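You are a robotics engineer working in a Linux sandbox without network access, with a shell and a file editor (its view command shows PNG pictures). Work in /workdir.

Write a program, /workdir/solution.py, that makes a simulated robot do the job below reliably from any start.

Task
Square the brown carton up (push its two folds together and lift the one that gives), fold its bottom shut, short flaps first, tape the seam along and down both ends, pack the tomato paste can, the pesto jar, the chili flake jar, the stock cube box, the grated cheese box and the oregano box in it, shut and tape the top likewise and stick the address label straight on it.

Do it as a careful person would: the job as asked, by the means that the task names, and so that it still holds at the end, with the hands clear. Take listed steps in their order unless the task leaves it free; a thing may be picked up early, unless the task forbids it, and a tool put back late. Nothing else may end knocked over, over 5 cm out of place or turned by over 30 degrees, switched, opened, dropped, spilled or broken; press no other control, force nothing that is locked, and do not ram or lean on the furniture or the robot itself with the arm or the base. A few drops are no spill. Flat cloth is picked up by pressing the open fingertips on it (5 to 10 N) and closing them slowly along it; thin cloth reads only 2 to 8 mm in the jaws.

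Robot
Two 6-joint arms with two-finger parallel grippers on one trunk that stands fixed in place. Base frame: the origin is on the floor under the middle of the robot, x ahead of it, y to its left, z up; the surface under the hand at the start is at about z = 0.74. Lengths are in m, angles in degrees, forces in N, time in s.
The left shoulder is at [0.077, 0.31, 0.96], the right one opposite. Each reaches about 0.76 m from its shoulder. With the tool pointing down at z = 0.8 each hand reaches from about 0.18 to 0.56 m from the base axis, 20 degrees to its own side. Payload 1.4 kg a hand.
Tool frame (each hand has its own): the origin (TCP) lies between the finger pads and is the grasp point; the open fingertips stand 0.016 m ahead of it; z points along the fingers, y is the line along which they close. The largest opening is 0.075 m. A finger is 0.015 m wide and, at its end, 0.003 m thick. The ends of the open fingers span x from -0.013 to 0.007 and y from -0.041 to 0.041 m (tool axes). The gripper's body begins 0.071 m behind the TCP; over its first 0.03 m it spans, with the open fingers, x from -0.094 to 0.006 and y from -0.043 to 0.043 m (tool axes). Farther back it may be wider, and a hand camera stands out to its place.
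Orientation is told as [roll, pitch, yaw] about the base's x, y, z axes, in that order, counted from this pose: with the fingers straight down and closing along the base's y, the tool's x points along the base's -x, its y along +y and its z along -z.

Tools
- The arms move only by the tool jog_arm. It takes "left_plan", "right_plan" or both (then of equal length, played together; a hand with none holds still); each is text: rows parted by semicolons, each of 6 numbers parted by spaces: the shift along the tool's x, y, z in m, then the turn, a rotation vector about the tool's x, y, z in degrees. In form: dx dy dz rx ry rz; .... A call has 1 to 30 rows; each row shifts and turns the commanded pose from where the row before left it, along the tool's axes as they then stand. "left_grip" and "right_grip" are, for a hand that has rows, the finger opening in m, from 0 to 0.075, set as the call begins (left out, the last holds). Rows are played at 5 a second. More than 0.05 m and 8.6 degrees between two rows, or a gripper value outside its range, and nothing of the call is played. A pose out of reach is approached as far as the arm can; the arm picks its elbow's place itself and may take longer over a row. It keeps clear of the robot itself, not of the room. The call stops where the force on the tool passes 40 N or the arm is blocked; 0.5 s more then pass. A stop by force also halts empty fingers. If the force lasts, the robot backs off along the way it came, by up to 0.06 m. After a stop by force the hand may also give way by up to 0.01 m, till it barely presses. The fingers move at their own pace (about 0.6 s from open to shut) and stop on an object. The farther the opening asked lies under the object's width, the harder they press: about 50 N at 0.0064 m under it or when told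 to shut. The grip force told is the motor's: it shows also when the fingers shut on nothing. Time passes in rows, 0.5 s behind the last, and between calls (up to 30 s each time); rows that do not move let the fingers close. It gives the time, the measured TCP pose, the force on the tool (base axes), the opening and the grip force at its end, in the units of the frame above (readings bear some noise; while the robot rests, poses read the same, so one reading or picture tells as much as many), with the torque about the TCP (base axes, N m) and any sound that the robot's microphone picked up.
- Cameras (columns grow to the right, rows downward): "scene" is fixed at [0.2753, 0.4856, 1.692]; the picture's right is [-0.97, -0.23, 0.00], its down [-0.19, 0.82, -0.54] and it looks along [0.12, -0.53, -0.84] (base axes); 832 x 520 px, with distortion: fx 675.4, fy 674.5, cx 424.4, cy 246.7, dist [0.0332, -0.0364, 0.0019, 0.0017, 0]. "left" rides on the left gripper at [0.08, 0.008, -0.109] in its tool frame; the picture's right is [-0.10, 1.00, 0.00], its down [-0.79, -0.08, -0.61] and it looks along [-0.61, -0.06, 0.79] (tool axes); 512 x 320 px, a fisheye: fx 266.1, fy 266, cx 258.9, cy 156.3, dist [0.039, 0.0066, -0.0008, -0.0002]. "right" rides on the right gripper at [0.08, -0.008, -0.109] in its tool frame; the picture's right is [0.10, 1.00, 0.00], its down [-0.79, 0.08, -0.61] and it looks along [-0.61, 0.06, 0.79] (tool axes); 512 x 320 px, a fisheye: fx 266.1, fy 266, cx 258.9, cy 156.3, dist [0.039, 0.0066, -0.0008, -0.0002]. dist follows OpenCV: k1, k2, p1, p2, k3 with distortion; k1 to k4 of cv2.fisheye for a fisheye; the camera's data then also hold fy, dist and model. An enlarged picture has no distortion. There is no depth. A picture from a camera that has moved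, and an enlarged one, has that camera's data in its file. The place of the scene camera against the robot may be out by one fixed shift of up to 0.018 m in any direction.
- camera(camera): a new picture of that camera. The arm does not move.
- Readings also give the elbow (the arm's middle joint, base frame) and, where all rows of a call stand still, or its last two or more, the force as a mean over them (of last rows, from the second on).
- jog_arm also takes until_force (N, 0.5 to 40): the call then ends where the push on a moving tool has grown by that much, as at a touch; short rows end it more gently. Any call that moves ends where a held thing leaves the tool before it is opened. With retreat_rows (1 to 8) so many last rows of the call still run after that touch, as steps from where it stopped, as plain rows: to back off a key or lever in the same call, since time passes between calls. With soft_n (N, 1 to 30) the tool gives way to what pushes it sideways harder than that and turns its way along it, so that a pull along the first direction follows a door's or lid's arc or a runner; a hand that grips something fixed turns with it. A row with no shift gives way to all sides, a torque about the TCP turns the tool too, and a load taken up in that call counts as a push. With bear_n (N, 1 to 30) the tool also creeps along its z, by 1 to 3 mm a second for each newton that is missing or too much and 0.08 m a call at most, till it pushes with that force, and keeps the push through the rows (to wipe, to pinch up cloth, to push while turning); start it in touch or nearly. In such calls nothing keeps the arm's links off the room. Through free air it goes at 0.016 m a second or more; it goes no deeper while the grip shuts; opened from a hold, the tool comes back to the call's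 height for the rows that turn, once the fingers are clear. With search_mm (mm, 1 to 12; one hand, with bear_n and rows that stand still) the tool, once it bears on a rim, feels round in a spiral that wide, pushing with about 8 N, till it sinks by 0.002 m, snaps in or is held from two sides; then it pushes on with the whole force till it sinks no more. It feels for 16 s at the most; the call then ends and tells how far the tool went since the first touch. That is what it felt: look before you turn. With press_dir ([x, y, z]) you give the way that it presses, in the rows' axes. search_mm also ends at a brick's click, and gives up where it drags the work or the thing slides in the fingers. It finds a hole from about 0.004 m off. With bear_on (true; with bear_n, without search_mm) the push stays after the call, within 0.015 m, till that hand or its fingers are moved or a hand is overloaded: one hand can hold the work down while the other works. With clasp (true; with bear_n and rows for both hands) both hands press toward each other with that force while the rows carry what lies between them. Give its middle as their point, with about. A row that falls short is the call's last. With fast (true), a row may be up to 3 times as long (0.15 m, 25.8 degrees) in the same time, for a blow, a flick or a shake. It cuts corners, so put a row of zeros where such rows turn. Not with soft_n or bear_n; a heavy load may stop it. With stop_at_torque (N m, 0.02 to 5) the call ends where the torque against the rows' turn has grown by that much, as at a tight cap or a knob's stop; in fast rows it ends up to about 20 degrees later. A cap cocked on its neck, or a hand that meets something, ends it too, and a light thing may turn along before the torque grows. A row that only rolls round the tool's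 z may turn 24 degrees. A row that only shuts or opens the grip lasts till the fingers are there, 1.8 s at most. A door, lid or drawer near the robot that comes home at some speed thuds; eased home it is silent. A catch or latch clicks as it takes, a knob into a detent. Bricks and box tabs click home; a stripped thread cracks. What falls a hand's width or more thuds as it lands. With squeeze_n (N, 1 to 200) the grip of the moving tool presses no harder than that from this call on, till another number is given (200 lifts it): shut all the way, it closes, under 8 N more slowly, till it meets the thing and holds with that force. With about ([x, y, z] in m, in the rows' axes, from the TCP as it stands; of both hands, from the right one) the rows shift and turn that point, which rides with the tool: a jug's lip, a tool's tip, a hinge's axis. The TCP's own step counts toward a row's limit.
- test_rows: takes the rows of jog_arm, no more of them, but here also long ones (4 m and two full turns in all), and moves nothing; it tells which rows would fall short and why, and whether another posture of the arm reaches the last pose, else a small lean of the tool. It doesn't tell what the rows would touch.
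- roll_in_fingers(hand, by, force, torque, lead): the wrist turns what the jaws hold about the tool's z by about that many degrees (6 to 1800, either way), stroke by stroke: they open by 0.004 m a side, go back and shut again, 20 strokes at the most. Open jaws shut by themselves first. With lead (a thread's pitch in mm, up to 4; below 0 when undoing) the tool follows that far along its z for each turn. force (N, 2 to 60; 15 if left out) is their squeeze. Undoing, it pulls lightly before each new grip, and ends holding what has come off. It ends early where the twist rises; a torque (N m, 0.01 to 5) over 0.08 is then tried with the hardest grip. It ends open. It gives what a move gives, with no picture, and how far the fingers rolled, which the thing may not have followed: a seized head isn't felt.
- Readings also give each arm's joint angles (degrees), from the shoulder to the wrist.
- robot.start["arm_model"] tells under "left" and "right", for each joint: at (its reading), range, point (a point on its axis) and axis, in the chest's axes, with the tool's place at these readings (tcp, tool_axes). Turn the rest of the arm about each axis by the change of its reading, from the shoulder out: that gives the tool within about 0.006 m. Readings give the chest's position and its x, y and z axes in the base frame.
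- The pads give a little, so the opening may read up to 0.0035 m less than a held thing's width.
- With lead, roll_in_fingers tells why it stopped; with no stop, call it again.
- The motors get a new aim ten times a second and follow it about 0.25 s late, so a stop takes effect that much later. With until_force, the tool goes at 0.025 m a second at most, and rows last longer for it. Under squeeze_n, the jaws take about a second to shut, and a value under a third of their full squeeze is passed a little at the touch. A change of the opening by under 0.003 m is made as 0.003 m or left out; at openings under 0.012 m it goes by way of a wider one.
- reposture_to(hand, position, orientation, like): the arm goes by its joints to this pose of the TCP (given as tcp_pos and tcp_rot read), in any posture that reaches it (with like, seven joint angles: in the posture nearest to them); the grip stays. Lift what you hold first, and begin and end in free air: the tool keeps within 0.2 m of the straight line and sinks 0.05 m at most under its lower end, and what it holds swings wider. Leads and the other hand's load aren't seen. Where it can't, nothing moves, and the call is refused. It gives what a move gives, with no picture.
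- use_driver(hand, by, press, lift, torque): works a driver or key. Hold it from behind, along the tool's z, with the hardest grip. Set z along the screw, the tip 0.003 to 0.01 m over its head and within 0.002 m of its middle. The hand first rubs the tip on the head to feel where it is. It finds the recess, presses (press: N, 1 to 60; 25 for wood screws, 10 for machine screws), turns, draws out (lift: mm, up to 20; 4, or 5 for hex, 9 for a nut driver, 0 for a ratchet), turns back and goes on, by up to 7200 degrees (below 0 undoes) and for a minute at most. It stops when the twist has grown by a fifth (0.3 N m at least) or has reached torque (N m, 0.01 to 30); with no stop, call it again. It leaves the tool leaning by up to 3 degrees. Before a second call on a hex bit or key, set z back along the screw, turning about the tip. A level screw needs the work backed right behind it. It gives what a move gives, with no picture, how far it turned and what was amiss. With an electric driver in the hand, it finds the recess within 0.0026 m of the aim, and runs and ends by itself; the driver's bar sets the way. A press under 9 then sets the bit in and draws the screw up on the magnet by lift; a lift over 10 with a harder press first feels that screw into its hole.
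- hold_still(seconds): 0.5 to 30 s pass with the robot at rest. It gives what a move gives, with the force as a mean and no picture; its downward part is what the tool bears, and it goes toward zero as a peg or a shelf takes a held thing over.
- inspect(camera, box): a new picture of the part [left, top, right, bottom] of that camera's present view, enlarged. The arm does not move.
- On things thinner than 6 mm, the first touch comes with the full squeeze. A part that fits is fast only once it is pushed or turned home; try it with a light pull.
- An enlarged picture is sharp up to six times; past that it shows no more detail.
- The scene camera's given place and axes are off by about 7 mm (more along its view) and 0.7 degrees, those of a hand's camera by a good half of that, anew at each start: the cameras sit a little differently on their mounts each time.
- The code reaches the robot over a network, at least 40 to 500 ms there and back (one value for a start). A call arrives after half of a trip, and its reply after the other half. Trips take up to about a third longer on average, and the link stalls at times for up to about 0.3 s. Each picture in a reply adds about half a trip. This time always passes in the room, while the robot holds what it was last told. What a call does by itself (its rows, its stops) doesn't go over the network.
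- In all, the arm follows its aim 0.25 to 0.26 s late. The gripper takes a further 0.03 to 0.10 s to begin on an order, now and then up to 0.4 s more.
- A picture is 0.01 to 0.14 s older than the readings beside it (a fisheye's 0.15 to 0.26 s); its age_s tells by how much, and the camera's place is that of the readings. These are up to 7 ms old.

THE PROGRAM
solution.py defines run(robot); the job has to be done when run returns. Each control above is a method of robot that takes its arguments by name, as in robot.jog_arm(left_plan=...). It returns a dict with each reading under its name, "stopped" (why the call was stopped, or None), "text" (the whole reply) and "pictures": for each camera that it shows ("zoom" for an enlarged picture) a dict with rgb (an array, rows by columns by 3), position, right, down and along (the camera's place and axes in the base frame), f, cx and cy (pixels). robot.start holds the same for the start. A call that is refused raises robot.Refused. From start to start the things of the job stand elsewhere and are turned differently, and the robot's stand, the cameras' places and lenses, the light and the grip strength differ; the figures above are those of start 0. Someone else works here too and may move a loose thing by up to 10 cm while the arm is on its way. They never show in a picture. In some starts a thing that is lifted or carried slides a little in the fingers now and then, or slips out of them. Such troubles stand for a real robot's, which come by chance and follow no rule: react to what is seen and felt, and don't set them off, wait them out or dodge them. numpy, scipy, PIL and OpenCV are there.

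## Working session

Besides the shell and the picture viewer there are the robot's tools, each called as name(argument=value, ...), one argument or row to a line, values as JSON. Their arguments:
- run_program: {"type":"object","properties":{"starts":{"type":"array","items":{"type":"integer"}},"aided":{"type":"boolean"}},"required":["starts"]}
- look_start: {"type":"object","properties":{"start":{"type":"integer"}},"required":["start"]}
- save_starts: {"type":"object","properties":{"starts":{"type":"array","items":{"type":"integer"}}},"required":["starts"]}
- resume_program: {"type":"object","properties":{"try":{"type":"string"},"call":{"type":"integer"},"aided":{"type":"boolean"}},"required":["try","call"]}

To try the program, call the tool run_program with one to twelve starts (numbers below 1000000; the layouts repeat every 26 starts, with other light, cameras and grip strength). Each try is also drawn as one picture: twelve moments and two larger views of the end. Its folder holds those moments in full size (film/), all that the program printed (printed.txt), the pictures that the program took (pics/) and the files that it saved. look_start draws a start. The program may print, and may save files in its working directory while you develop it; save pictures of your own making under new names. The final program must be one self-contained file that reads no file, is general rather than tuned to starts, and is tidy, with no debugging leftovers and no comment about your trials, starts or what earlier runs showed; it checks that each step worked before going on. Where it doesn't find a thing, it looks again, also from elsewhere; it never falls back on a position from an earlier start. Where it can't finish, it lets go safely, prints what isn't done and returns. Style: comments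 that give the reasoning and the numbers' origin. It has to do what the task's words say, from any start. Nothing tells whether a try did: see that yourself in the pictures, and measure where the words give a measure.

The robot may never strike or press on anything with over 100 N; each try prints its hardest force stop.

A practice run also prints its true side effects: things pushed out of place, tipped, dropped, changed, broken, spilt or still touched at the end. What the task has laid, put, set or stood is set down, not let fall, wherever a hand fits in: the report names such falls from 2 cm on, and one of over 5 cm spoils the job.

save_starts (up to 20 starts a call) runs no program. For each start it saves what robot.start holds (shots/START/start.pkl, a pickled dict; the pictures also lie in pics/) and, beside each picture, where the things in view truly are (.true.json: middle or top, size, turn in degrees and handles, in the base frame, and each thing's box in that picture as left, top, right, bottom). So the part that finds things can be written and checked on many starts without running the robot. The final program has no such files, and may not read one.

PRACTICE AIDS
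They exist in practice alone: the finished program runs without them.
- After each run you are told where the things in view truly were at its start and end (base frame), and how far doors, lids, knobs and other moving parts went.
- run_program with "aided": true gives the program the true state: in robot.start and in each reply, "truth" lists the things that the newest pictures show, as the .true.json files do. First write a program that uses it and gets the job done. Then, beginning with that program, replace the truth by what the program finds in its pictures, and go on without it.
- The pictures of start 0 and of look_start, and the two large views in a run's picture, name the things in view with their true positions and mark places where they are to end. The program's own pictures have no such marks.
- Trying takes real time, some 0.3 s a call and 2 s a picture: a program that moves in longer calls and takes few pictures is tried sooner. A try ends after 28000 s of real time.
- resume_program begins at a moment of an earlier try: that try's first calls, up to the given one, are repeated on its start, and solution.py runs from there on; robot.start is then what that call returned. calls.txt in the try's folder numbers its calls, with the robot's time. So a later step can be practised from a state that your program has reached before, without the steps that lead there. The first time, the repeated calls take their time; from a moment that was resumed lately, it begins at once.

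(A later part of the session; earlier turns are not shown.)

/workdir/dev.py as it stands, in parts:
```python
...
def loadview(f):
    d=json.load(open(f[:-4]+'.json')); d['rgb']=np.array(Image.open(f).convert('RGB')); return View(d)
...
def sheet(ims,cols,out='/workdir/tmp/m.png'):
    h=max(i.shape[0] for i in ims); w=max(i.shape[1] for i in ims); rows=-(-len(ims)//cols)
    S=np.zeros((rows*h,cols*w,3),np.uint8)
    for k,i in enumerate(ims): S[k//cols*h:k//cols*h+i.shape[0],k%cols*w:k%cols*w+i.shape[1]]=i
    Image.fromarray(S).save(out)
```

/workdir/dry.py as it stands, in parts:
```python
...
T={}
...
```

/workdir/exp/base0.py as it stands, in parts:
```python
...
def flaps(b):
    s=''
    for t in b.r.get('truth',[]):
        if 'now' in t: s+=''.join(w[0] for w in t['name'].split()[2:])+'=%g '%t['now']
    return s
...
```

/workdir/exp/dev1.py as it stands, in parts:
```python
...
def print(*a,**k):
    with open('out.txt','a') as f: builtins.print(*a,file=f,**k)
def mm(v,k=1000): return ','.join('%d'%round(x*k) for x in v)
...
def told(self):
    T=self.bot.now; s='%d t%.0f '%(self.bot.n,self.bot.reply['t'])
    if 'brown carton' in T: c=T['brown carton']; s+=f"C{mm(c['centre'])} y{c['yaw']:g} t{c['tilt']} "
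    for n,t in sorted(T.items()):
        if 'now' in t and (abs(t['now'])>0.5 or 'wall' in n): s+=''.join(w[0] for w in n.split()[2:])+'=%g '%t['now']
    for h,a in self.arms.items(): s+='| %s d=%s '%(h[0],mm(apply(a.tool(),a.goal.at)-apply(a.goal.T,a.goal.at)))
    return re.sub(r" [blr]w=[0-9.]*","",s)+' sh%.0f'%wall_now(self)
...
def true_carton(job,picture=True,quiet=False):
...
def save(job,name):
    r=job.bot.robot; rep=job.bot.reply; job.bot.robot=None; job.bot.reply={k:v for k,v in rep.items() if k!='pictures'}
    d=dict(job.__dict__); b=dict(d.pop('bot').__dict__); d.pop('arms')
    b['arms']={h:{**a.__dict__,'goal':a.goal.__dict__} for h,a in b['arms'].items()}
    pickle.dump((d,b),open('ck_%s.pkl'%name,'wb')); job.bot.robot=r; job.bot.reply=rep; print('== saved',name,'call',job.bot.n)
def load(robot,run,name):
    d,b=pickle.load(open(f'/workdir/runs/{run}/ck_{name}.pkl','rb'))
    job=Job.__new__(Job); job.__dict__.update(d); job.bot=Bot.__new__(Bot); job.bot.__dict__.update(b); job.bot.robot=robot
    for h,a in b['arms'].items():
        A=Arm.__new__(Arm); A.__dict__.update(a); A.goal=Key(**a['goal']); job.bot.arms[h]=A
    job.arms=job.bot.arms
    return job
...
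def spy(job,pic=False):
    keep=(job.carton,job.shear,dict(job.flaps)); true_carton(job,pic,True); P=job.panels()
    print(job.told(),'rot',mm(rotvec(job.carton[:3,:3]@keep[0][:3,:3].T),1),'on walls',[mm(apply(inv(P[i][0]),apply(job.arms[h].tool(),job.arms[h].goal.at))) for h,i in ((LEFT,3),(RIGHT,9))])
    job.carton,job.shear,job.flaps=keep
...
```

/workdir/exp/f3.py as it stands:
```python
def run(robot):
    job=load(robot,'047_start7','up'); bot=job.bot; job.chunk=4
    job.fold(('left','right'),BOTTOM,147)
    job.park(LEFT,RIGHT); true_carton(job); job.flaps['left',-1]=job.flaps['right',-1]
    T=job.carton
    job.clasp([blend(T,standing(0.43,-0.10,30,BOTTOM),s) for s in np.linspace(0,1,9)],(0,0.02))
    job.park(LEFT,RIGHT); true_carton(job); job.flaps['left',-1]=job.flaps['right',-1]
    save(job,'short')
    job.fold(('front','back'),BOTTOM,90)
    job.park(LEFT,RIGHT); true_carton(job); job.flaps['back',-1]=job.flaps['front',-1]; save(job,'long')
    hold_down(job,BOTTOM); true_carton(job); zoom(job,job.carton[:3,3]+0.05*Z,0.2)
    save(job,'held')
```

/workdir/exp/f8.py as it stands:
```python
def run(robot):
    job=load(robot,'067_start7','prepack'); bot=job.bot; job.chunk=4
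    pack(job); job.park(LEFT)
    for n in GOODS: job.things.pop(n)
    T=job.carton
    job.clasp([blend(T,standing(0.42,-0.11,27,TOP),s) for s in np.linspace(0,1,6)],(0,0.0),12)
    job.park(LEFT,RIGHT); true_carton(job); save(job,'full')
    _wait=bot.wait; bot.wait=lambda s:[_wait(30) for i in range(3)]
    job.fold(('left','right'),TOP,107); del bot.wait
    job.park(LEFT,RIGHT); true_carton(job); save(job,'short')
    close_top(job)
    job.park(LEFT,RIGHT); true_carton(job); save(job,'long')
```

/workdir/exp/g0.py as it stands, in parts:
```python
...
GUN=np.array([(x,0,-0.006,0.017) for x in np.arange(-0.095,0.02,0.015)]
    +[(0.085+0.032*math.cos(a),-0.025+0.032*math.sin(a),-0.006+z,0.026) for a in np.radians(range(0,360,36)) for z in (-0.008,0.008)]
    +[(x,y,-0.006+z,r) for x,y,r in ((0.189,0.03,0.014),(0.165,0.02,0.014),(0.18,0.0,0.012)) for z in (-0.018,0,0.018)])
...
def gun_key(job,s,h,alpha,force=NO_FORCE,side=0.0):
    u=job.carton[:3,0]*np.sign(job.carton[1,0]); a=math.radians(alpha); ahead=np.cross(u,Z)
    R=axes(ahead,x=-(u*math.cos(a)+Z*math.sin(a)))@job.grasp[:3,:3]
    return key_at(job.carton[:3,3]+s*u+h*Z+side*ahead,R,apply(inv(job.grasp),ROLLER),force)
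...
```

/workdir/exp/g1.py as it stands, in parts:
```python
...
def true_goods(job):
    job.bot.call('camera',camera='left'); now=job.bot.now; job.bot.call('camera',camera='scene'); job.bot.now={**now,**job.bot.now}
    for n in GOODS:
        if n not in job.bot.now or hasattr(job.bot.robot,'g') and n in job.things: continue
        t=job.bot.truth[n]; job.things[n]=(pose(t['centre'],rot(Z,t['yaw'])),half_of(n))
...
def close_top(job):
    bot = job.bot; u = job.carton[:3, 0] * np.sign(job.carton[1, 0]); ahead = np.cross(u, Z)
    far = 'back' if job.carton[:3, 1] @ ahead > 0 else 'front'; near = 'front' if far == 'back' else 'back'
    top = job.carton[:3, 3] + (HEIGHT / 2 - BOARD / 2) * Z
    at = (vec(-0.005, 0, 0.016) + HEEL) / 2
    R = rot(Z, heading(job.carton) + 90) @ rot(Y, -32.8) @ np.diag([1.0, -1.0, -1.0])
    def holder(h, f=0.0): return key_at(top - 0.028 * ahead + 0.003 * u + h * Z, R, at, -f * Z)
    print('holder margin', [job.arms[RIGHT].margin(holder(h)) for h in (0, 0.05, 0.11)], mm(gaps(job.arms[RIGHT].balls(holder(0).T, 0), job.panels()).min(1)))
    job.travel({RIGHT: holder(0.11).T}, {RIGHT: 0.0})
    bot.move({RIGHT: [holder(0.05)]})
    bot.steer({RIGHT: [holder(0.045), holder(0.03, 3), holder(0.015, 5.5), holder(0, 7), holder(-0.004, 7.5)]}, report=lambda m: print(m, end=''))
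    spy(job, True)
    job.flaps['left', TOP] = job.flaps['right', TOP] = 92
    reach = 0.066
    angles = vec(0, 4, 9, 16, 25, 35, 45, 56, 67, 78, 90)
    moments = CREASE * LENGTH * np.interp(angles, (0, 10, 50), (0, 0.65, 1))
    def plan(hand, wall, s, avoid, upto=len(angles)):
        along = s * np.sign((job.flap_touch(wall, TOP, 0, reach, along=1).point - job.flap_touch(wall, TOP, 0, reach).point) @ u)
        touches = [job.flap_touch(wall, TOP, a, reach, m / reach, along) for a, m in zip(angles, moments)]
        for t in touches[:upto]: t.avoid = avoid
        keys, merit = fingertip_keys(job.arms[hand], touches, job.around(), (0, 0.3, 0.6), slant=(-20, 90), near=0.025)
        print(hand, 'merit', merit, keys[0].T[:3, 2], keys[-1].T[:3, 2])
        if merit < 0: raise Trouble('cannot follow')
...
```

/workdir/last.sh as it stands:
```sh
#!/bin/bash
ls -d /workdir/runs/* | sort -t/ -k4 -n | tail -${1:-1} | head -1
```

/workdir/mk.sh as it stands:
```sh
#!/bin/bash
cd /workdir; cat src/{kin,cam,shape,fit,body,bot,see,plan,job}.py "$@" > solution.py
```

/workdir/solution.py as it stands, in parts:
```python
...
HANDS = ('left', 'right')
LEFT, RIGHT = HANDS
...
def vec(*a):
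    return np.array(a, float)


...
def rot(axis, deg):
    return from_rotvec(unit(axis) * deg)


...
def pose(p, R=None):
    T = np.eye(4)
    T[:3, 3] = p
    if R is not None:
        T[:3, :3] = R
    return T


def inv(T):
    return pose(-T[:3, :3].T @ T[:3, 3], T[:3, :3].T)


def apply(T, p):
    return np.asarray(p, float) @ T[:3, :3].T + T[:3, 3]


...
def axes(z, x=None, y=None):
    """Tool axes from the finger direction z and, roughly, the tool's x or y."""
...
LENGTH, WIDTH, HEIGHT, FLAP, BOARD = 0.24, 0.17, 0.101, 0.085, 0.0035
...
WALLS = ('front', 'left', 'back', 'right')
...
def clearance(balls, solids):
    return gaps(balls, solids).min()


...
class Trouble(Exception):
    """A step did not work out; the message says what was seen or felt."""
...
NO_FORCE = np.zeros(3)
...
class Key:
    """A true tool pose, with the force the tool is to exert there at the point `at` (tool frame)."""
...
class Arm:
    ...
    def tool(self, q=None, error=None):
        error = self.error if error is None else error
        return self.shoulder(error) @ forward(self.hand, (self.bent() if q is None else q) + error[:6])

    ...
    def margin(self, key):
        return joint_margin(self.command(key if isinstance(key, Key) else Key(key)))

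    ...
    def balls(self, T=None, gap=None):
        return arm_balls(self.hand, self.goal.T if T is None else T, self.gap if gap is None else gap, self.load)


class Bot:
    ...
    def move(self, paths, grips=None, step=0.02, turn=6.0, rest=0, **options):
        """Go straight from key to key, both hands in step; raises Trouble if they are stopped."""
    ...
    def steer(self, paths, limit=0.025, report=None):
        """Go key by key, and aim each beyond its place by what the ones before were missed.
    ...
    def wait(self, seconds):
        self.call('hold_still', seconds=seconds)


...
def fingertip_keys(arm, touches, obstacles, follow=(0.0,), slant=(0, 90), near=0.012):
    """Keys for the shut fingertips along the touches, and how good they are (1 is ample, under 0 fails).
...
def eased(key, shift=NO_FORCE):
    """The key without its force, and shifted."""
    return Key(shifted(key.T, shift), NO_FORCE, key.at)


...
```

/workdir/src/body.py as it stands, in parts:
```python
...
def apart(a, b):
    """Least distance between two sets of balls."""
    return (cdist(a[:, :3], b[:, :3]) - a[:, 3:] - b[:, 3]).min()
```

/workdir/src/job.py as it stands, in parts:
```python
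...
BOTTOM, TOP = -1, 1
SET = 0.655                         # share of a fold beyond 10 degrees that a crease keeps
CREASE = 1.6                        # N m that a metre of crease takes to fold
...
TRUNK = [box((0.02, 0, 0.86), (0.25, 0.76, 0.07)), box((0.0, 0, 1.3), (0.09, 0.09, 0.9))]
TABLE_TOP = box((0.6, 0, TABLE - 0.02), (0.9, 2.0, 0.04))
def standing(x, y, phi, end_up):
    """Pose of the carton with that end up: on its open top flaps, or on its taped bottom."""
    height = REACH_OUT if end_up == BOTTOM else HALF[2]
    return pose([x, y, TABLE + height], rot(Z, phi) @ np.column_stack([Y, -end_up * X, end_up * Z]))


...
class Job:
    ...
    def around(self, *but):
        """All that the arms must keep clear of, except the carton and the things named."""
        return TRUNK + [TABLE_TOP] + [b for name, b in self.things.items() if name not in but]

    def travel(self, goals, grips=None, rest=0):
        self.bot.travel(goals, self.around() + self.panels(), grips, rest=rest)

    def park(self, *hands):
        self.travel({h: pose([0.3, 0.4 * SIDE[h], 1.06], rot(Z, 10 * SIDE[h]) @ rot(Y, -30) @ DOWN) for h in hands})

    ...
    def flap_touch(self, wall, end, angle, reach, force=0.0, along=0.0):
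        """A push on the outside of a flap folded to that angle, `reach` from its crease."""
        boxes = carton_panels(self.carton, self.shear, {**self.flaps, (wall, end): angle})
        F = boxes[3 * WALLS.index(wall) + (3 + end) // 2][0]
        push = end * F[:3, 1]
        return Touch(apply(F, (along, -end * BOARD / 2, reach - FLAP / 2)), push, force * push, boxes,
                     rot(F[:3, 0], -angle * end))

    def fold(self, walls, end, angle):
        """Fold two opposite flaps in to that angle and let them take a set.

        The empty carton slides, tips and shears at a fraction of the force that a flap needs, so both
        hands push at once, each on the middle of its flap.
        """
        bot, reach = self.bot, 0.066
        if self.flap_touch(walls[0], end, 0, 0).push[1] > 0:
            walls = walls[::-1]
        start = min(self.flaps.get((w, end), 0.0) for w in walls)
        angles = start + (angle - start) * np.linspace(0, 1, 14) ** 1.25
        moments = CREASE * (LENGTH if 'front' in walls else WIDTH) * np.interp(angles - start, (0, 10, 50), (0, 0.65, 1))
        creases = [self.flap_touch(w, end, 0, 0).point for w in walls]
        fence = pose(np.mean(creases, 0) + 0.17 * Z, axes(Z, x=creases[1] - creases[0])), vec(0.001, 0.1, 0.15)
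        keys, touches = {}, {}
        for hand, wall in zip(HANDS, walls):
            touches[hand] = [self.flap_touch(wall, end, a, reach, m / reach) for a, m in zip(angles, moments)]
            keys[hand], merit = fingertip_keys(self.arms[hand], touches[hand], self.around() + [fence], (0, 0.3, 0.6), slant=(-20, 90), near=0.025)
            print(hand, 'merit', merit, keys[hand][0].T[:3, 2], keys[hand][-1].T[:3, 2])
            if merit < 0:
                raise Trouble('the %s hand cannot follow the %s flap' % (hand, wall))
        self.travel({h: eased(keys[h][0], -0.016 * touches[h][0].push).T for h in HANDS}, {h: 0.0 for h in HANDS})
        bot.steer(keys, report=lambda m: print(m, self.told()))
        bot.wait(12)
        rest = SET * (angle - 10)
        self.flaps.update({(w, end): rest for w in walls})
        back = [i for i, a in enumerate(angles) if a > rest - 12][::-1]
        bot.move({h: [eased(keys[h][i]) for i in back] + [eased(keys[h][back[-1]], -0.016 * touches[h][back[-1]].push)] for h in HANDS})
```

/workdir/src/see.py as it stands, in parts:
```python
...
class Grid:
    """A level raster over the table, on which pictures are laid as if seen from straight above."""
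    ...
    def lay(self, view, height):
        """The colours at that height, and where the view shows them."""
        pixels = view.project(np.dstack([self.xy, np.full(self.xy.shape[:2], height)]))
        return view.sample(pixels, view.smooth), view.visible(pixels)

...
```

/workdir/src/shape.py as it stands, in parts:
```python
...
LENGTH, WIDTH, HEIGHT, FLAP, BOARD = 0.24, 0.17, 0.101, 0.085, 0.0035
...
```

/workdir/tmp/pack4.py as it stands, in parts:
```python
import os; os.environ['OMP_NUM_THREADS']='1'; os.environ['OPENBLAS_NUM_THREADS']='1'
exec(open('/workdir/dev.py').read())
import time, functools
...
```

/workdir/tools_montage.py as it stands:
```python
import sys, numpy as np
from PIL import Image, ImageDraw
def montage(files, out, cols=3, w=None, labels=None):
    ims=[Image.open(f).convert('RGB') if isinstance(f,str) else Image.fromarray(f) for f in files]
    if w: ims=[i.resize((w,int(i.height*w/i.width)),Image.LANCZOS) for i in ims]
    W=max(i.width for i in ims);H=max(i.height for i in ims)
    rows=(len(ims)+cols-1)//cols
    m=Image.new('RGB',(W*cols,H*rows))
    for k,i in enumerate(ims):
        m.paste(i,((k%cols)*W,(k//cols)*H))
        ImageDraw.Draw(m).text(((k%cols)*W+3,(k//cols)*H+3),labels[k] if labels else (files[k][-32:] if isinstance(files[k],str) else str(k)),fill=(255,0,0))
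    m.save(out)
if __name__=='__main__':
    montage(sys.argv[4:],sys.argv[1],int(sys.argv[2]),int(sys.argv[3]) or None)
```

View /workdir/runs/070_start7/film.png

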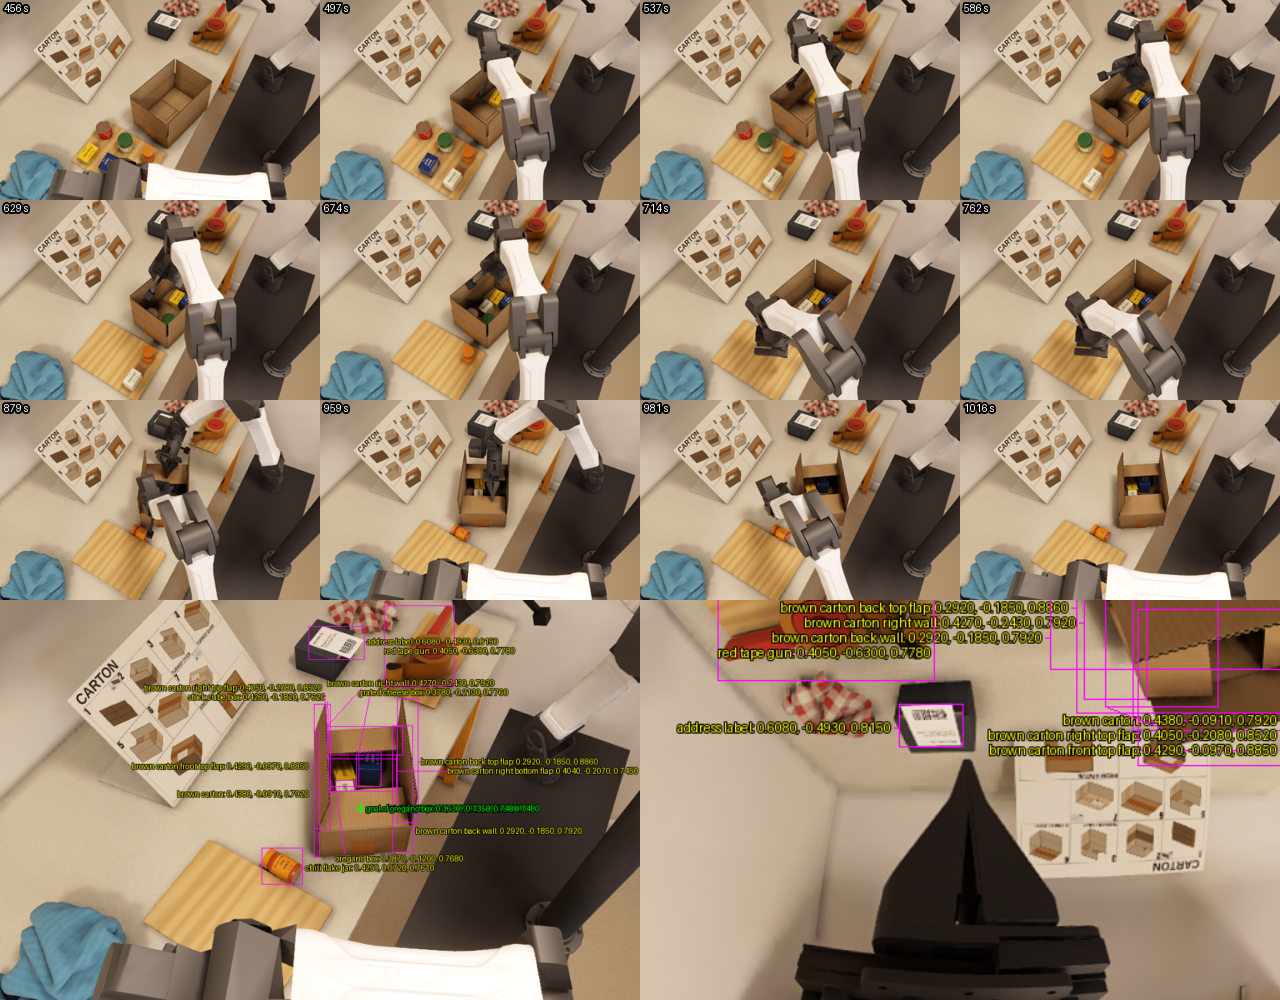

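```bash
cd /workdir; python3 - <<'E'
s=open('exp/g1.py').read()
s=s.replace("hasattr(job.bot.robot,'g') and n in job.things","'g' in job.bot.robot.__dict__ and n in job.things")
a=s.index("    reach = 0.066\n    angles = vec(0, 4")
s=s[:a]+'''    touches = job.flap_pushes(far, TOP, 54 * np.linspace(0, 1, 8) ** 1.25, 0.025 * u, 0.07)
    for t in touches: t.avoid = job.arms[RIGHT].balls()
    keys, merit = fingertip_keys(job.arms[LEFT], touches, job.around(), (0, 0.3, 0.6), slant=(-20, 90), near=0.025)
    print('merit', merit, keys[0].T[:3, 2], keys[-1].T[:3, 2])
    job.travel({LEFT: eased(keys[0], -0.016 * touches[0].push).T}, {LEFT: 0.0})
    hold = holder(-0.004, 7.5)
    bot.steer({LEFT: keys, RIGHT: [Key(hold.T, hold.force - 0.5 * t.force * [1, 1, 0], at) for t in touches]}, report=lambda m: print(m, end=''))
    spy(job, True); bot.wait(8)
    bot.move({LEFT: [eased(k) for k in keys[:2:-1]] + [eased(keys[3], -0.016 * touches[3].push)], RIGHT: [hold]})
    job.flaps[far, TOP] = 32
    bot.move({RIGHT: [holder(0.01), holder(0.1)]}); job.park(LEFT, RIGHT); true_carton(job); print(job.flaps)
    job.fold(('front', 'back'), TOP, 90)
'''
s=s.replace("top - 0.028 * ahead","top - 0.034 * ahead")
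open('exp/g1.py','w').write(s)
s=open('src/job.py').read()
a=s.index("    def fold(self")
s=s[:a]+'''    def flap_pushes(self, wall, end, angles, aside=NO_FORCE, reach=0.066):
        """The touches that fold a flap through these angles, `aside` from its middle."""
        moments = CREASE * (LENGTH if wall in WALLS[::2] else WIDTH) * np.interp(angles - angles[0], (0, 10, 50), (0, 0.65, 1))
        touches = [self.flap_touch(wall, end, a, reach, m / reach) for a, m in zip(angles, moments)]
        for touch in touches:
            touch.point = touch.point + aside
        return touches

    def fold(self, walls, end, angle):
        """Fold two opposite flaps in to that angle and let them take a set.

        The carton slides, tips and shears at a fraction of the force that a flap needs, so both hands
        push at once, each on the middle of its flap.
        """
        bot = self.bot
        if self.flap_touch(walls[0], end, 0, 0).push[1] > 0:
            walls = walls[::-1]
        starts = [self.flaps.get((w, end), 0.0) for w in walls]
        advance = (angle - min(starts)) * np.linspace(0, 1, 14) ** 1.25
        creases = [self.flap_touch(w, end, 0, 0).point for w in walls]
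        fence = pose(np.mean(creases, 0) + 0.17 * Z, axes(Z, x=creases[1] - creases[0])), vec(0.001, 0.1, 0.15)
        keys, touches, back = {}, {}, {}
        for hand, wall, start in zip(HANDS, walls, starts):
            angles = np.minimum(start + advance, angle)
            touches[hand] = self.flap_pushes(wall, end, angles)
            keys[hand], merit = fingertip_keys(self.arms[hand], touches[hand], self.around() + [fence], (0, 0.3, 0.6), slant=(-20, 90), near=0.025)
            print(hand, 'merit', merit, keys[hand][0].T[:3, 2], keys[hand][-1].T[:3, 2])
            if merit < 0:
                raise Trouble('the %s hand cannot follow the %s flap' % (hand, wall))
            clear = np.argmax(angles > SET * angle - 12)
            back[hand] = [eased(k) for k in keys[hand][clear:][::-1]] + [eased(keys[hand][clear], -0.016 * touches[hand][clear].push)]
        self.travel({h: eased(keys[h][0], -0.016 * touches[h][0].push).T for h in HANDS}, {h: 0.0 for h in HANDS})
        bot.steer(keys, report=lambda m: print(m, end=''))
        print(self.told())
        bot.wait(9)
        self.flaps.update({(w, end): SET * angle for w in walls})
        bot.move(back)
'''
s=s.replace("SET = 0.655                         # share of a fold beyond 10 degrees that a crease keeps","SET = 0.6                           # share of a fold that a crease keeps")
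open('src/job.py','w').write(s)
s=open('exp/f8.py').read().replace("    _wait=bot.wait; bot.wait=lambda s:[_wait(30) for i in range(3)]\n","").replace("; del bot.wait","")
open('exp/f8.py','w').write(s)
s=open('exp/dev1.py').read()
s=s.replace(""",'on walls',[mm(apply(inv(P[i][0]),apply(job.arms[h].tool(),job.arms[h].goal.at))) for h,i in ((LEFT,3),(RIGHT,9))])""",")")
open('exp/dev1.py','w').write(s)
E
cat > tmp/a4.py <<'E'
import os,builtins
os.chdir('/workdir/tmp/dry'); exec(open('/workdir/solution.py').read()); print=builtins.print
job=load(None,'070_start7','short'); job.flaps.update({(w,TOP):90 for w in WALLS})
for t in (0,14):
  job.grasp=pose([0,0,0],rot(Y,-t)); arm=job.arms[RIGHT]; D=job.grasp
  arm.load=np.column_stack([apply(inv(D),GUN[:,:3]),GUN[:,3]])
  for x,y in ((0.42,-0.11),(0.48,-0.11),(0.52,-0.11),(0.48,-0.2),(0.48,0.0)):
    row=[]
    for phi in (-20,-10,0,10,25):
        job.carton=standing(x,y,phi,TOP)
        ks=[gun_key(job,*a) for a in ((-0.14,0.0,100),(-0.14,0.07,100),(-0.08,0.068,60),(0,0.068,35),(0.12,0.068,15),(0.138,0.05,10),(0.138,-0.012,10),(0.2,0.05,45))]
        row.append('%3d/%3d/%3d'%(min(arm.margin(k) for k in ks),1000*min(clearance(arm.balls(k.T),TRUNK) for k in ks),1000*min(clearance(arm.balls(k.T),[TABLE_TOP]) for k in ks)))
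    print(t,x,y,*row)
E
./mk.sh exp/dev1.py exp/g0.py exp/g1.py exp/f8.py; python3 tmp/a4.py; grep -n "def run" -A60 exp/f3.py | head -5; cat runs/062_start7/solution.py | sed -n '/^def run/,$p'; cat runs/059_start7/solution.py | sed -n '/^def run/,$p'
```

```text
0 0.42 -0.11 -49/-58/-10 -27/-62/ 25   6/  6/ 26  16/-14/ 26  12/-73/ 26
0 0.48 -0.11 -62/-52/-29 -43/-56/  0  -7/-56/ 26  20/ 29/ 26  14/-30/ 26
0 0.52 -0.11 -71/-55/-40 -52/-53/-15 -24/-51/ 26  14/ 22/ 26  16/  3/ 26
0 0.48 -0.2 -26/-32/ 25   8/ 16/ 26  19/ 37/ 26  15/ 34/ 26  -3/-35/ 26
0 0.48 0.0 -106/-64/-47 -83/-65/-37 -65/-70/-25 -43/-76/  4  12/-30/ 26
14 0.42 -0.11 -51/-51/ 15 -36/ -9/ 26 -27/ 25/ 26 -21/-14/ 26 -14/-61/ 26
14 0.48 -0.11 -46/-48/-10 -23/-46/ 26 -17/ 19/ 26 -12/ 33/ 26  -5/-22/ 26
14 0.52 -0.11 -56/-49/-25 -34/-44/  9 -11/  0/ 26  -6/ 33/ 26   0/ 11/ 26
14 0.48 -0.2 -27/  3/ 26 -20/ 30/ 26 -15/ 43/ 26 -10/ 33/ 26 -14/-27/ 26
14 0.48 0.0 -84/-60/-44 -68/-62/-37 -49/-71/-13 -21/-76/ 26  -3/-20/ 26
1:def run(robot):
2-    job=load(robot,'047_start7','up'); bot=job.bot; job.chunk=4
3-    job.fold(('left','right'),BOTTOM,147)
4-    job.park(LEFT,RIGHT); true_carton(job); job.flaps['left',-1]=job.flaps['right',-1]
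5-    T=job.carton
def run(robot):
    job=load(robot,'059_start7','end'); bot=job.bot; arm=job.arms[RIGHT]; L=job.arms[LEFT]
    u=job.carton[:3,0]*np.sign(job.carton[1,0]); ahead=np.cross(u,Z)
    W=HALF[0]+RR; H=0.053+RR; gunrep(job); A=15
    roll(job,[gun_key(job,0.104,H,25,2*u-7*Z),gun_key(job,0.108,H,A,2*u-4*Z)],Z)
    roll(job,[gun_key(job,s,h,A,f) for s,h,f in ((0.115,H,0*u),(0.13,H+0.002,0*u),(W+0.005,H-0.003,0*u),(W+0.008,0.045,0*Z),(W+0.006,0.04,0*Z))],0*Z)
    av=np.vstack([arm.balls(gun_key(job,W,h,A).T) for h in (0.045,0)])
    keys,m=fingertip_keys(L,[Touch(job.carton[:3,3]+0.053*Z+0.02*u,-Z,-12*Z,job.panels())],job.around(),avoid=av); k=keys[0]; print(m,k.T[:3,2])
    job.travel({LEFT:eased(k,0.02*Z).T},{LEFT:0}); bot.move({LEFT:[eased(k,-0.003*Z),k]},step=0.008); print(job.told()); save(job,'wall')
    roll(job,[gun_key(job,W,0.04,A,-f*u) for f in (0,1,2,3,4,5,6)],u)
    roll(job,[gun_key(job,W,h,A,-6*u-1*Z) for h in np.arange(0.032,-0.03,-0.008)],u)
    zoom(job,job.carton[:3,3]+0.1*u,0.15); extra(job); 
    roll(job,[gun_key(job,W,-0.024,A,-2*u)],u)
    bot.move({LEFT:[eased(k),eased(k,0.02*Z)]}); job.park(LEFT);save(job,'down')
    roll(job,[gun_key(job,W,-0.024,a,-1*u) for a in (20,25,30,34,38,42,46,50)],u)
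    roll(job,[gun_key(job,W+0.02,-0.024,50),gun_key(job,W+0.04,-0.024,50)],0*Z)
    job.travel({RIGHT:gun_key(job,-0.25,0.1,70).T})
    zoom(job,job.carton[:3,3]+0.1*u,0.2); extra(job); save(job,'cut')
def run(robot):
    job=load(robot,'058_start7','gun'); bot=job.bot; arm=job.arms[RIGHT]
    u=job.carton[:3,0]*np.sign(job.carton[1,0]); ahead=np.cross(u,Z)
    W=HALF[0]+RR; H=0.053+RR
    def rep(m): print(job.told(),pushing(arm),'at',mm([(apply(arm.tool(),arm.goal.at)-job.carton[:3,3])@d for d in (u,ahead,Z)]))
    bot.move({RIGHT:[gun_key(job,-W,0.005,100),gun_key(job,-W,0.005,100,6*u)]},step=0.005,rest=3); rep(0)
    ks=[gun_key(job,-W,h,100,5*u+3*Z) for h in (0.02,0.035,0.05)]+[gun_key(job,-W+0.004,H-0.003,100,3*u+2*Z),gun_key(job,-W+0.014,H+0.001,100,3*u+1*Z),gun_key(job,-0.11,H,100,4*u-3*Z),gun_key(job,-0.095,H,95,4*u-8*Z),gun_key(job,-0.08,H,90,4*u-10*Z)]
    bot.steer({RIGHT:ks},report=rep)
    save(job,'on')
    k=job.arms[LEFT].goal
    bot.move({LEFT:[eased(k),eased(k,0.05*Z+0.03*u)]}); bot.call('camera',camera='scene'); rep(0)
    look_from(job,LEFT,job.carton[:3,3]+0.05*Z-0.05*u,u+0.8*Z,0.3); zoom(job,job.carton[:3,3]+0.05*Z-0.08*u,0.12,LEFT); extra(job)
    job.park(LEFT);  zoom(job,job.carton[:3,3]+0.05*Z,0.2)
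    bot.steer({RIGHT:[gun_key(job,s,H,np.interp(s,(-0.08,0.11),(90,35)),4*u-10*Z) for s in np.linspace(-0.06,0.1,7)]},report=rep)
    zoom(job,job.carton[:3,3]+0.05*Z,0.2); extra(job)
    save(job,'end')
```

```bash
cd /workdir; python3 - <<'E'
import glob,json,re
seen={}
for f in glob.glob('runs/*/pics/*.true.json')+glob.glob('pics/*.true.json')+glob.glob('shots/*/pics/*.true.json'):
    for t in json.load(open(f))['things']:
        if 'gun' in t['name'] or 'packing' in t['name']: seen.setdefault((re.findall(r'start(\d+)|shots/(\d+)',f) or [f])[0] if 1 else 0,{}).setdefault(t['name'],(t['centre'],t['yaw']))
for k,v in seen.items(): print(k,v)
E
ls pics | head; cat > tmp/a5.py <<'E'
exec(open('/workdir/dev.py').read())
ims=[]; g=Grid((0.15,-0.9),(0.85,0.55),0.003)
for s in (0,1,2,3,5,8,11,13,17,19,20,23):
    V=loadview(f'/workdir/shots/{s}/pics/000_scene.png'); c,vis=g.lay(V,0.745); im=(c*vis[...,None]).astype(np.uint8)[::-1,::-1].copy()
    for x in np.arange(0.2,0.85,0.1): r=int((0.85-x)/0.003); im[r,::4]=(0,255,0)
    for y in np.arange(-0.8,0.55,0.1): r=int((0.55-y)/0.003); im[::4,r]=(0,255,0) if abs(y)>0.01 else (255,0,0)
    cv2.putText(im,str(s),(5,20),0,0.7,(255,255,0),2); ims.append(im)
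sheet(ims,3)
E
python3 tmp/a5.py
```

```text
(no output)
```

View /workdir/tmp/m.png

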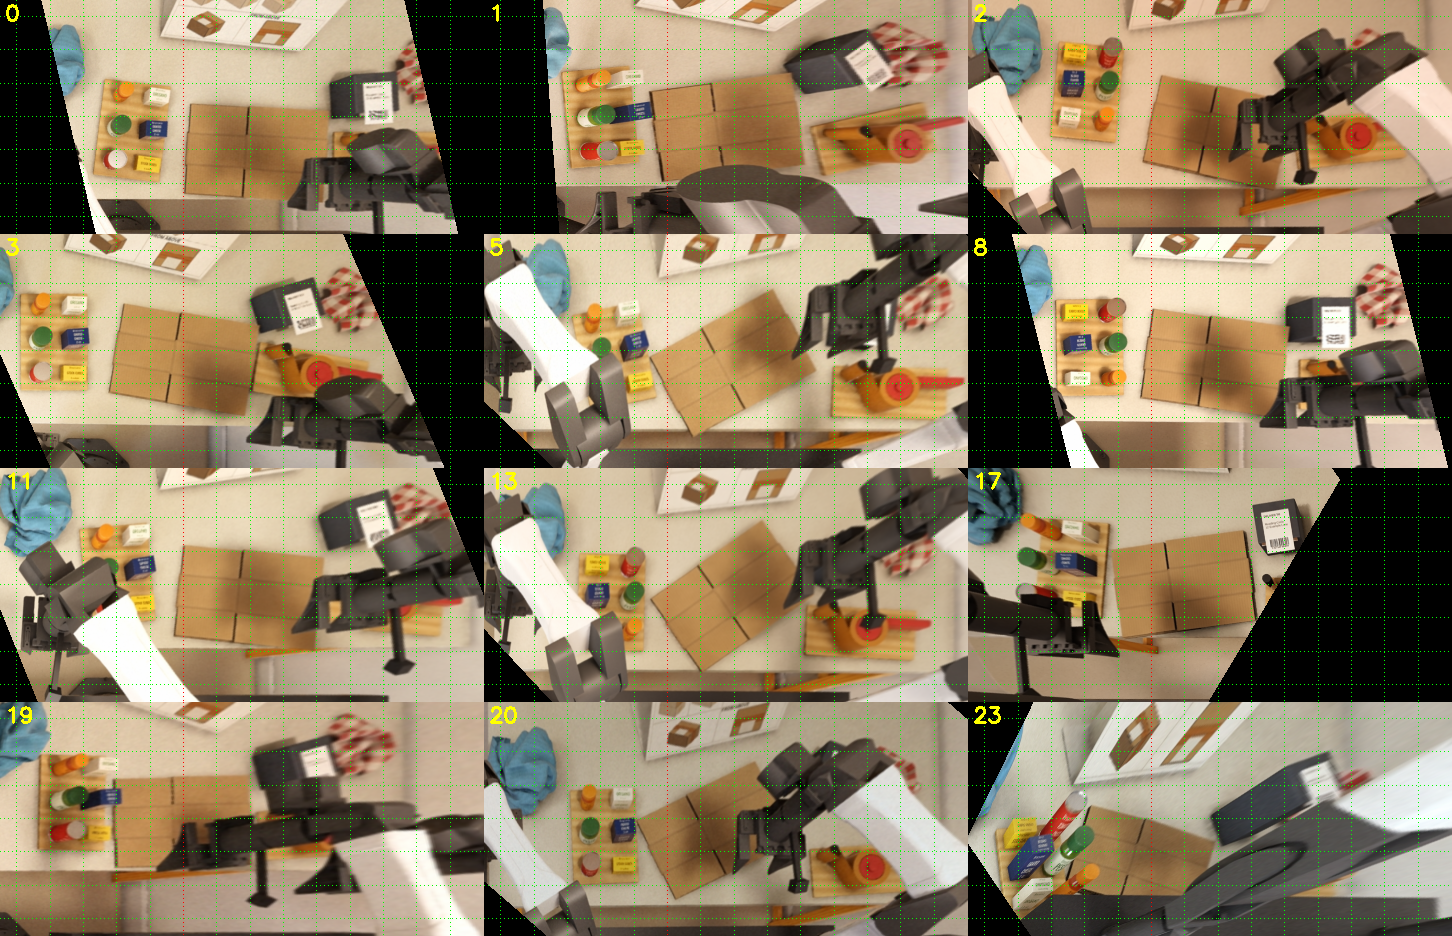

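```bash
cd /workdir; python3 dry.py 7 2>&1 | tail -3; grep "merit" tmp/dry/out.txt | cut -c1-120
```

```text
dry ok, robot time 541, cpu 59
left merit 1.4478531007108502 [ 0.438 -0.671 -0.598] [ 0.681 -0.426 -0.596] [ 0.007 -0.003  0.016]
right merit 1.4951868567215818 [ 0.386  0.607 -0.695] [ 0.1    0.713 -0.694] [0.007 0.003 0.016]
left merit 1.6044846660464867 [ 0.32  -0.938 -0.132] [ 0.212 -0.747 -0.63 ]
right merit 1.3165962426057711 [ 0.071  0.733 -0.676] [ 0.071  0.733 -0.676]
['0,0,0']['0,0,0']['0,0,0']['0,0,0']['0,0,0']merit 0.9439610473864388 [-0.003 -0.968 -0.249] [-0.003 -0.968 -0.249]
left merit 0.7590037730324116 [ 0.141 -0.824 -0.548] [ 0.141 -0.824 -0.548]
right merit 1.1158044669670768 [ 0.735  0.112 -0.668] [ 0.735  0.112 -0.668]
```

resume_program(
  try="067_start7",
  call=247,
  aided=true,
)

```text
start 7: the program ran to its end; ended at 878 s after 224 calls; force stops 0; side effects: none; picture: runs/071_start7/film.png
truly, at the start (base frame, m): brown carton middle [0.451, -0.115, 0.742], turned -85.0 degrees; tomato paste can middle [0.545, 0.136, 0.78], turned 83.0 degrees; brown carton inside top [0.407, -0.119, 0.828], turned -85.0 degrees; pesto jar middle [0.447, 0.14, 0.782], turned 88.0 degrees; chili flake jar middle [0.349, 0.143, 0.784], turned 93.0 degrees; stock cube box middle [0.548, 0.236, 0.764], turned 87.0 degrees; grated cheese box middle [0.45, 0.24, 0.778], turned 92.0 degrees; oregano box middle [0.352, 0.243, 0.774], turned 86.0 degrees; address label middle [0.608, -0.493, 0.815], turned -89.0 degrees; brown carton front bottom flap middle [0.357, -0.123, 0.742], turned to 0.0 degrees (shut 90.0, open 0.0); brown carton left bottom flap middle [0.358, -0.088, 0.749], turned to 0.0 degrees (shut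 90.0, open 0.0); brown carton back bottom flap middle [0.373, -0.293, 0.752], turned to 0.0 degrees (shut 90.0, open 0.0); brown carton left wall middle [0.448, -0.08, 0.749], turned to 2.0 degrees (shut 90.0, open 0.0); brown carton back wall middle [0.467, -0.284, 0.752], turned to 178.0 degrees (shut 90.0, open 0.0); brown carton left top flap middle [0.537, -0.072, 0.749], turned to 0.0 degrees (shut 90.0, open 0.0); brown carton front top flap middle [0.544, -0.106, 0.742], turned to 0.0 degrees (shut 90.0, open 0.0)
truly, at the end (base frame, m): brown carton middle [0.529, -0.029, 0.792], turned -57.0 degrees; tomato paste can middle [0.45, 0.003, 0.778], turned -92.0 degrees; brown carton inside top [0.456, -0.077, 0.748], turned -57.0 degrees; pesto jar middle [0.409, -0.057, 0.78], turned 1.0 degrees; chili flake jar middle [0.44, -0.1, 0.778], turned 31.0 degrees; stock cube box middle [0.521, -0.122, 0.762], turned 135.0 degrees; grated cheese box middle [0.471, -0.155, 0.776], turned 117.0 degrees; oregano box middle [0.478, -0.061, 0.768], turned -53.0 degrees; address label middle [0.608, -0.493, 0.815], turned -89.0 degrees; brown carton back top flap middle [0.388, -0.129, 0.886], turned to 1.3 degrees (shut 90.0, open 0.0); red tape gun middle [0.405, -0.63, 0.778], turned 90.0 degrees; brown carton right top flap middle [0.499, -0.146, 0.841], turned to 87.4 degrees (shut 90.0, open 0.0); brown carton back wall middle [0.387, -0.129, 0.792], turned to 92.3 degrees (shut 90.0, open 0.0); packing board middle [0.403, -0.628, 0.744], turned -90.0 degrees; goods board middle [0.448, 0.19, 0.744], turned 88.0 degrees; brown carton right wall middle [0.524, -0.182, 0.792], turned to 87.7 degrees (shut 90.0, open 0.0)
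truly, parts that move: brown carton front bottom flap turns from 90 (shut) to 0 (open) degrees: 0 at the start, 0 to 90.1 on the way, 90 at the end; brown carton left bottom flap turns from 90 (shut) to 0 (open) degrees: 0 at the start, 0 to 89.9 on the way, 89.7 at the end; brown carton back bottom flap turns from 90 (shut) to 0 (open) degrees: 0 at the start, 0 to 90 on the way, 90 at the end; brown carton left wall turns from 90 (shut) to 0 (open) degrees: 2 at the start, 2 to 87.8 on the way, 87.7 at the end; brown carton back wall turns from 90 (shut) to 0 (open) degrees: 178 at the start, 92.2 to 178 on the way, 92.3 at the end; brown carton left top flap turns from 90 (shut) to 0 (open) degrees: 0 at the start, 0 to 106.6 on the way, 88.7 at the end; brown carton front top flap turns from 90 (shut) to 0 (open) degrees: 0 at the start, 0 to 84 on the way, 42 at the end; brown carton right top flap turns from 90 (shut) to 0 (open) degrees: -0 at the start, -0 to 107.2 on the way, 87.4 at the end
```

```bash
cd /workdir; R=$(./last.sh); grep -v "^down\|^up" $R/out.txt | awk '/chili flake jar cost/{f=1} f' | cut -c1-330; grep -l "ROLLER\|gun" runs/0[0-3]*/solution.py | head -20; ls runs/058_start7/pics
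```

```text
chili flake jar cost 1.05
pick cost 0.03 az -157 margin 52
['-2,1,1']['1,-1,0']gap 0.0000 of 0.0420 28.6
pick cost 0.08 az -177 margin 42
['-2,0,0']['0,0,1']gap 0.0403 of 0.0420 16.2
['-1,0,2']['-1,0,-1']['0,1,1']['0,0,0']['0,1,-2']gap 0.0403
true carton 364,-56,793 phi -14.1 moved 0,0,0 [-0.1 -0.6  0.1] res 0.0007 399 t734 C448,-78,793 y-104 t90 btf=0.6 ftf=0.7 | l d=1,0,-1 | r d=0,0,-2  sh88
    chili flake jar in carton -11,27,-15 foot 0.743 yaw 88 tilt 0 fresh True
    wanted -14,25,-11
left merit 1.4185615167932049 [ 0.044 -0.691 -0.722] [ 0.19  -0.666 -0.722] [ 0.007 -0.003  0.016]
right merit 1.4290399706084016 [ 0.215  0.659 -0.721] [ 0.068  0.689 -0.721] [0.007 0.003 0.016]
felt {'left': np.float64(-0.005236279988334809), 'right': np.float64(-0.0010463090068456421)}
406 t753 C493,-79,792 y-77 t90 fbf=90.1 lbf=89.8 rbf=89.8 | l d=7,1,1 | r d=-9,-1,-1  sh88
407 t754 C501,-78,793 y-69 t90 fbf=90.1 lbf=89.8 rbf=89.8 | l d=7,1,1 | r d=-6,-3,-1  sh88
true carton 420,-110,793 phi 21.5 moved 0,0,0 [ 0.2 -0.1 -5.5] res 0.0006 410 t760 C501,-78,793 y-68 t90 btf=0.6 | l d=0,-1,0 | r d=2,0,0  sh88
== saved full call 410
left merit 1.647153764048649 [ 0.212 -0.968 -0.135] [ 0.125 -0.766 -0.631]
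right merit 1.3274001175049739 [ 0.068  0.759 -0.648] [ 0.068  0.759 -0.648]
['0,0,0', '1,-2,-3']['0,0,-1', '0,0,-1']['-1,0,0', '-1,1,1']['-1,0,0', '2,0,0']['-1,0,1', '0,-1,-1']['-1,-1,1', '0,-1,-1']['0,-1,2', '1,-1,-1']['0,-1,2', '0,-1,0']['1,-1,1', '1,0,-1']['2,-1,1', '1,0,1']['-1,4,-5', '0,0,1']['-2,3,-3', '0,0,0']['-2,2,-2', '-3,0,0']['1,-1,1', '-1,1,0']425 t782 C501,-78,792 y-68 t90 lbf=89.7 ltf=106
true carton 420,-110,792 phi 21.5 moved 0,0,0 [-0.2  0.2  0. ] res 0.0006 429 t800 C501,-78,792 y-68 t90 rtf=63.9 | l d=1,-1,-1 | r d=2,0,-2  sh88
== saved short call 429
holder margin [np.float64(35.86467273182569), np.float64(32.05875704304592), np.float64(19.53185432249849)] 80,100,32,50,94,-6,20,96,7,63,93,-10
['2,0,-1']['1,-2,-2']['-1,-1,-2']['-1,-2,-1']['-1,-1,-1']437 t810 C501,-78,792 y-68 t90 bbf=90 lbf=89.7 ltf=96.9 rtf=84.9 | l d=1,-1,-1 | r d=0,-6,-6  sh88 rot 0,0,0
merit 0.9956602650604469 [-0.048 -0.951 -0.305] [-0.048 -0.951 -0.305]
['0,2,-2', '0,-3,-6']['0,0,1', '0,-2,-4']['0,0,-1', '2,-1,0']['4,1,0', '2,-1,0']['1,1,-1', '-1,-1,-1']['2,0,1', '-1,0,-1']['1,0,2', '0,0,0']['4,-2,3', '2,1,1']447 t822 C487,-70,792 y-64 t90 bbf=90 ftf=44.9 lbf=89.7 ltf=94.8 | l d=11,1,3 | r d=3,-5,-8  sh88 rot 0,0,4
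true carton 408,-108,792 phi 25.9 moved -12,2,0 [ 0.1 -0.1  4.4] res 0.0007 452 t839 C486,-70,792 y-64 t90 ftf=24.9 rtf=79.5 | l d=0,0,1 | r d=1,1,-2  sh88
{('front', -1): 90, ('front', 1): 24.9, ('back', -1): 90, ('back', 1): 0.2, ('right', -1): 89.9, ('right', 1): 79.5, ('left', -1): 89.8, ('left', 1): 92}
left merit 0.8215832393246998 [-0.168 -0.952 -0.256] [ 0.09  -0.826 -0.556]
right merit 1.1067167934878241 [ 0.783  0.056 -0.619] [ 0.783  0.056 -0.619]
['1,1,0', '-1,0,-5']['2,1,1', '-1,-1,-1']['5,2,4', '-6,-3,-8']['11,0,5', '-11,-7,-14']['17,-2,7', '-18,-11,-19']['23,-2,7', '-25,-14,-28']['30,-1,8', '-32,-17,-34']['41,2,4', '-38,-21,-40']['46,3,8', '-44,-25,-44']['42,-1,11', '-49,-28,-48']['-18,5,-13', '-9,-5,-17']['-14,4,-6', '-7,-6,-11']['-6,1,-2', '-5,-4,-9']['-4,-1,1', '-7
true carton 456,-76,792 phi 32.9 moved 48,32,0 [-0.   0.1  6.9] res 0.0007 471 t878 C529,-29,792 y-57 t90 btf=1.3 rtf=87.4 | l d=1,0,1 | r d=1,0,-3  sh88
== saved long call 471
runs/015_start24/solution.py
runs/016_start24/solution.py
runs/017_start24/solution.py
runs/018_start24/solution.py
runs/019_start24/solution.py
runs/020_start11/solution.py
runs/021_start11/solution.py
runs/022_start11/solution.py
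runs/023_start11/solution.py
runs/024_start11/solution.py
runs/025_start11/solution.py
runs/026_start24/solution.py
runs/027_start37/solution.py
runs/028_start37/solution.py
runs/029_start37/solution.py
runs/030_start37/solution.py
runs/031_start7/solution.py
runs/032_start50/solution.py
runs/032_start7/solution.py
147_zoom.json
147_zoom.png
154_scene.json
154_scene.png
156_scene.json
156_scene.png
157_zoom.json
157_zoom.png
161_scene.json
161_scene.png
162_zoom.json
162_zoom.png
166_scene.json
166_scene.png
167_zoom.json
167_zoom.png
```

```bash
cd /workdir; python3 - <<'E'
s=open('exp/g1.py').read()
a=s.index("    print('holder margin'")
s=s[:a]+'''    def pinch(angle, pitch, flip, back=0.0):
        t = job.flap_touch(far, TOP, angle, 0.05); out = np.cross(t.push, u) * np.sign(np.cross(t.push, u) @ (Z - ahead))
        R = axes(-u * math.cos(math.radians(pitch)) - out * math.sin(math.radians(pitch)), y=flip * t.push)
        return pose(t.point + BOARD / 2 * t.push + 0.109 * u - back * R[:, 2], R)
    angles = vec(0, 10, 22, 35, 48, 60, 72); L = job.arms[LEFT]; Rb = job.arms[RIGHT].balls(holder(0).T, 0)
    def merit(v):
        ks = [pinch(a, *v) for a in angles]
        return min([L.margin(k) / 12 for k in ks + [pinch(0, *v, 0.04)]] + [clearance(L.balls(k, 0.004), job.around()) / 0.025 for k in ks]
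                   + [apart(L.balls(k, 0.004), Rb) / 0.025 for k in ks[:5]]) - v[0] / 200
    best = max(itertools.product(range(0, 50, 5), (1, -1)), key=merit); print('pinch', best, merit(best), pinch(0, *best)[:3, 0])
    job.travel({RIGHT: holder(0.11).T, LEFT: pinch(0, *best, 0.045)}, {RIGHT: 0.0, LEFT: 0.025})
    bot.move({RIGHT: [holder(0.05)], LEFT: [pinch(0, *best)]})
    bot.steer({RIGHT: [holder(0.045), holder(0.03, 3), holder(0.015, 5.5), holder(0, 7), holder(-0.005, 7.5)]})
    bot.move({LEFT: [L.goal]}, {LEFT: 0.0}, rest=4, squeeze_n=200); print('gap', L.gap); spy(job, True)
    job.flaps['left', TOP] = job.flaps['right', TOP] = 92
    bot.move({LEFT: [pinch(a, *best) for a in angles[:5]]}); spy(job, True)
    job.flaps[far, TOP] = 48
    bot.move({RIGHT: [holder(0.01), holder(0.11)]}); spy(job, True)
    bot.move({LEFT: [pinch(a, *best) for a in angles[5:]]}); spy(job, True)
    job.flaps[far, TOP] = 72
    touches = job.flap_pushes(near, TOP, 90 * np.linspace(0, 1, 10) ** 1.25, 0.02 * u)
    for t in touches: t.avoid = L.balls()
    keys, m = fingertip_keys(job.arms[RIGHT], touches, job.around(), (0, 0.3, 0.6), slant=(-20, 90), near=0.025)
    print('merit', m, keys[0].T[:3, 2], keys[-1].T[:3, 2])
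    job.travel({RIGHT: eased(keys[0], -0.016 * touches[0].push).T})
    k = L.goal
    bot.steer({RIGHT: keys, LEFT: [Key(k.T, -0.6 * t.force * [1, 1, 0], k.at) for t in touches]}, report=lambda m: print(m, end=''))
    spy(job, True); bot.wait(8)
    bot.move({LEFT: [k, pinch(45, *best)], RIGHT: keys[-1:]}); bot.move({LEFT: [L.goal]}, {LEFT: 0.02}, rest=3)
    bot.move({LEFT: [pinch(45, *best, 0.045)], RIGHT: [eased(k) for k in keys[:4:-1]] + [eased(keys[5], -0.016 * touches[5].push)]})
    job.flaps[far, TOP], job.flaps[near, TOP] = 43, 54
'''
s=s.replace("rot(Y, -32.8)","rot(Y, -38)")
open('exp/g1.py','w').write(s)
E
cat > exp/f9.py <<'E'
def run(robot):
    job=load(robot,'071_start7','short'); bot=job.bot; job.chunk=4
    close_top(job)
    job.park(LEFT,RIGHT); true_carton(job); save(job,'long')
E
./mk.sh exp/dev1.py exp/g0.py exp/g1.py exp/f9.py; python3 dry.py 7 2>&1 | tail -3; grep "merit\|pinch" tmp/dry/out.txt | cut -c1-120; python3 tools_montage.py tmp/m.png 3 600 runs/058_start7/pics/{147,157,162}_zoom.png
```

```text
dry ok, robot time 36, cpu 2
pinch (45, -1) 0.7298503982092405 [-0.261  0.658 -0.706]
merit 1.650776165334959 [ 0.442  0.697 -0.565] [ 0.135  0.576 -0.806]
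```

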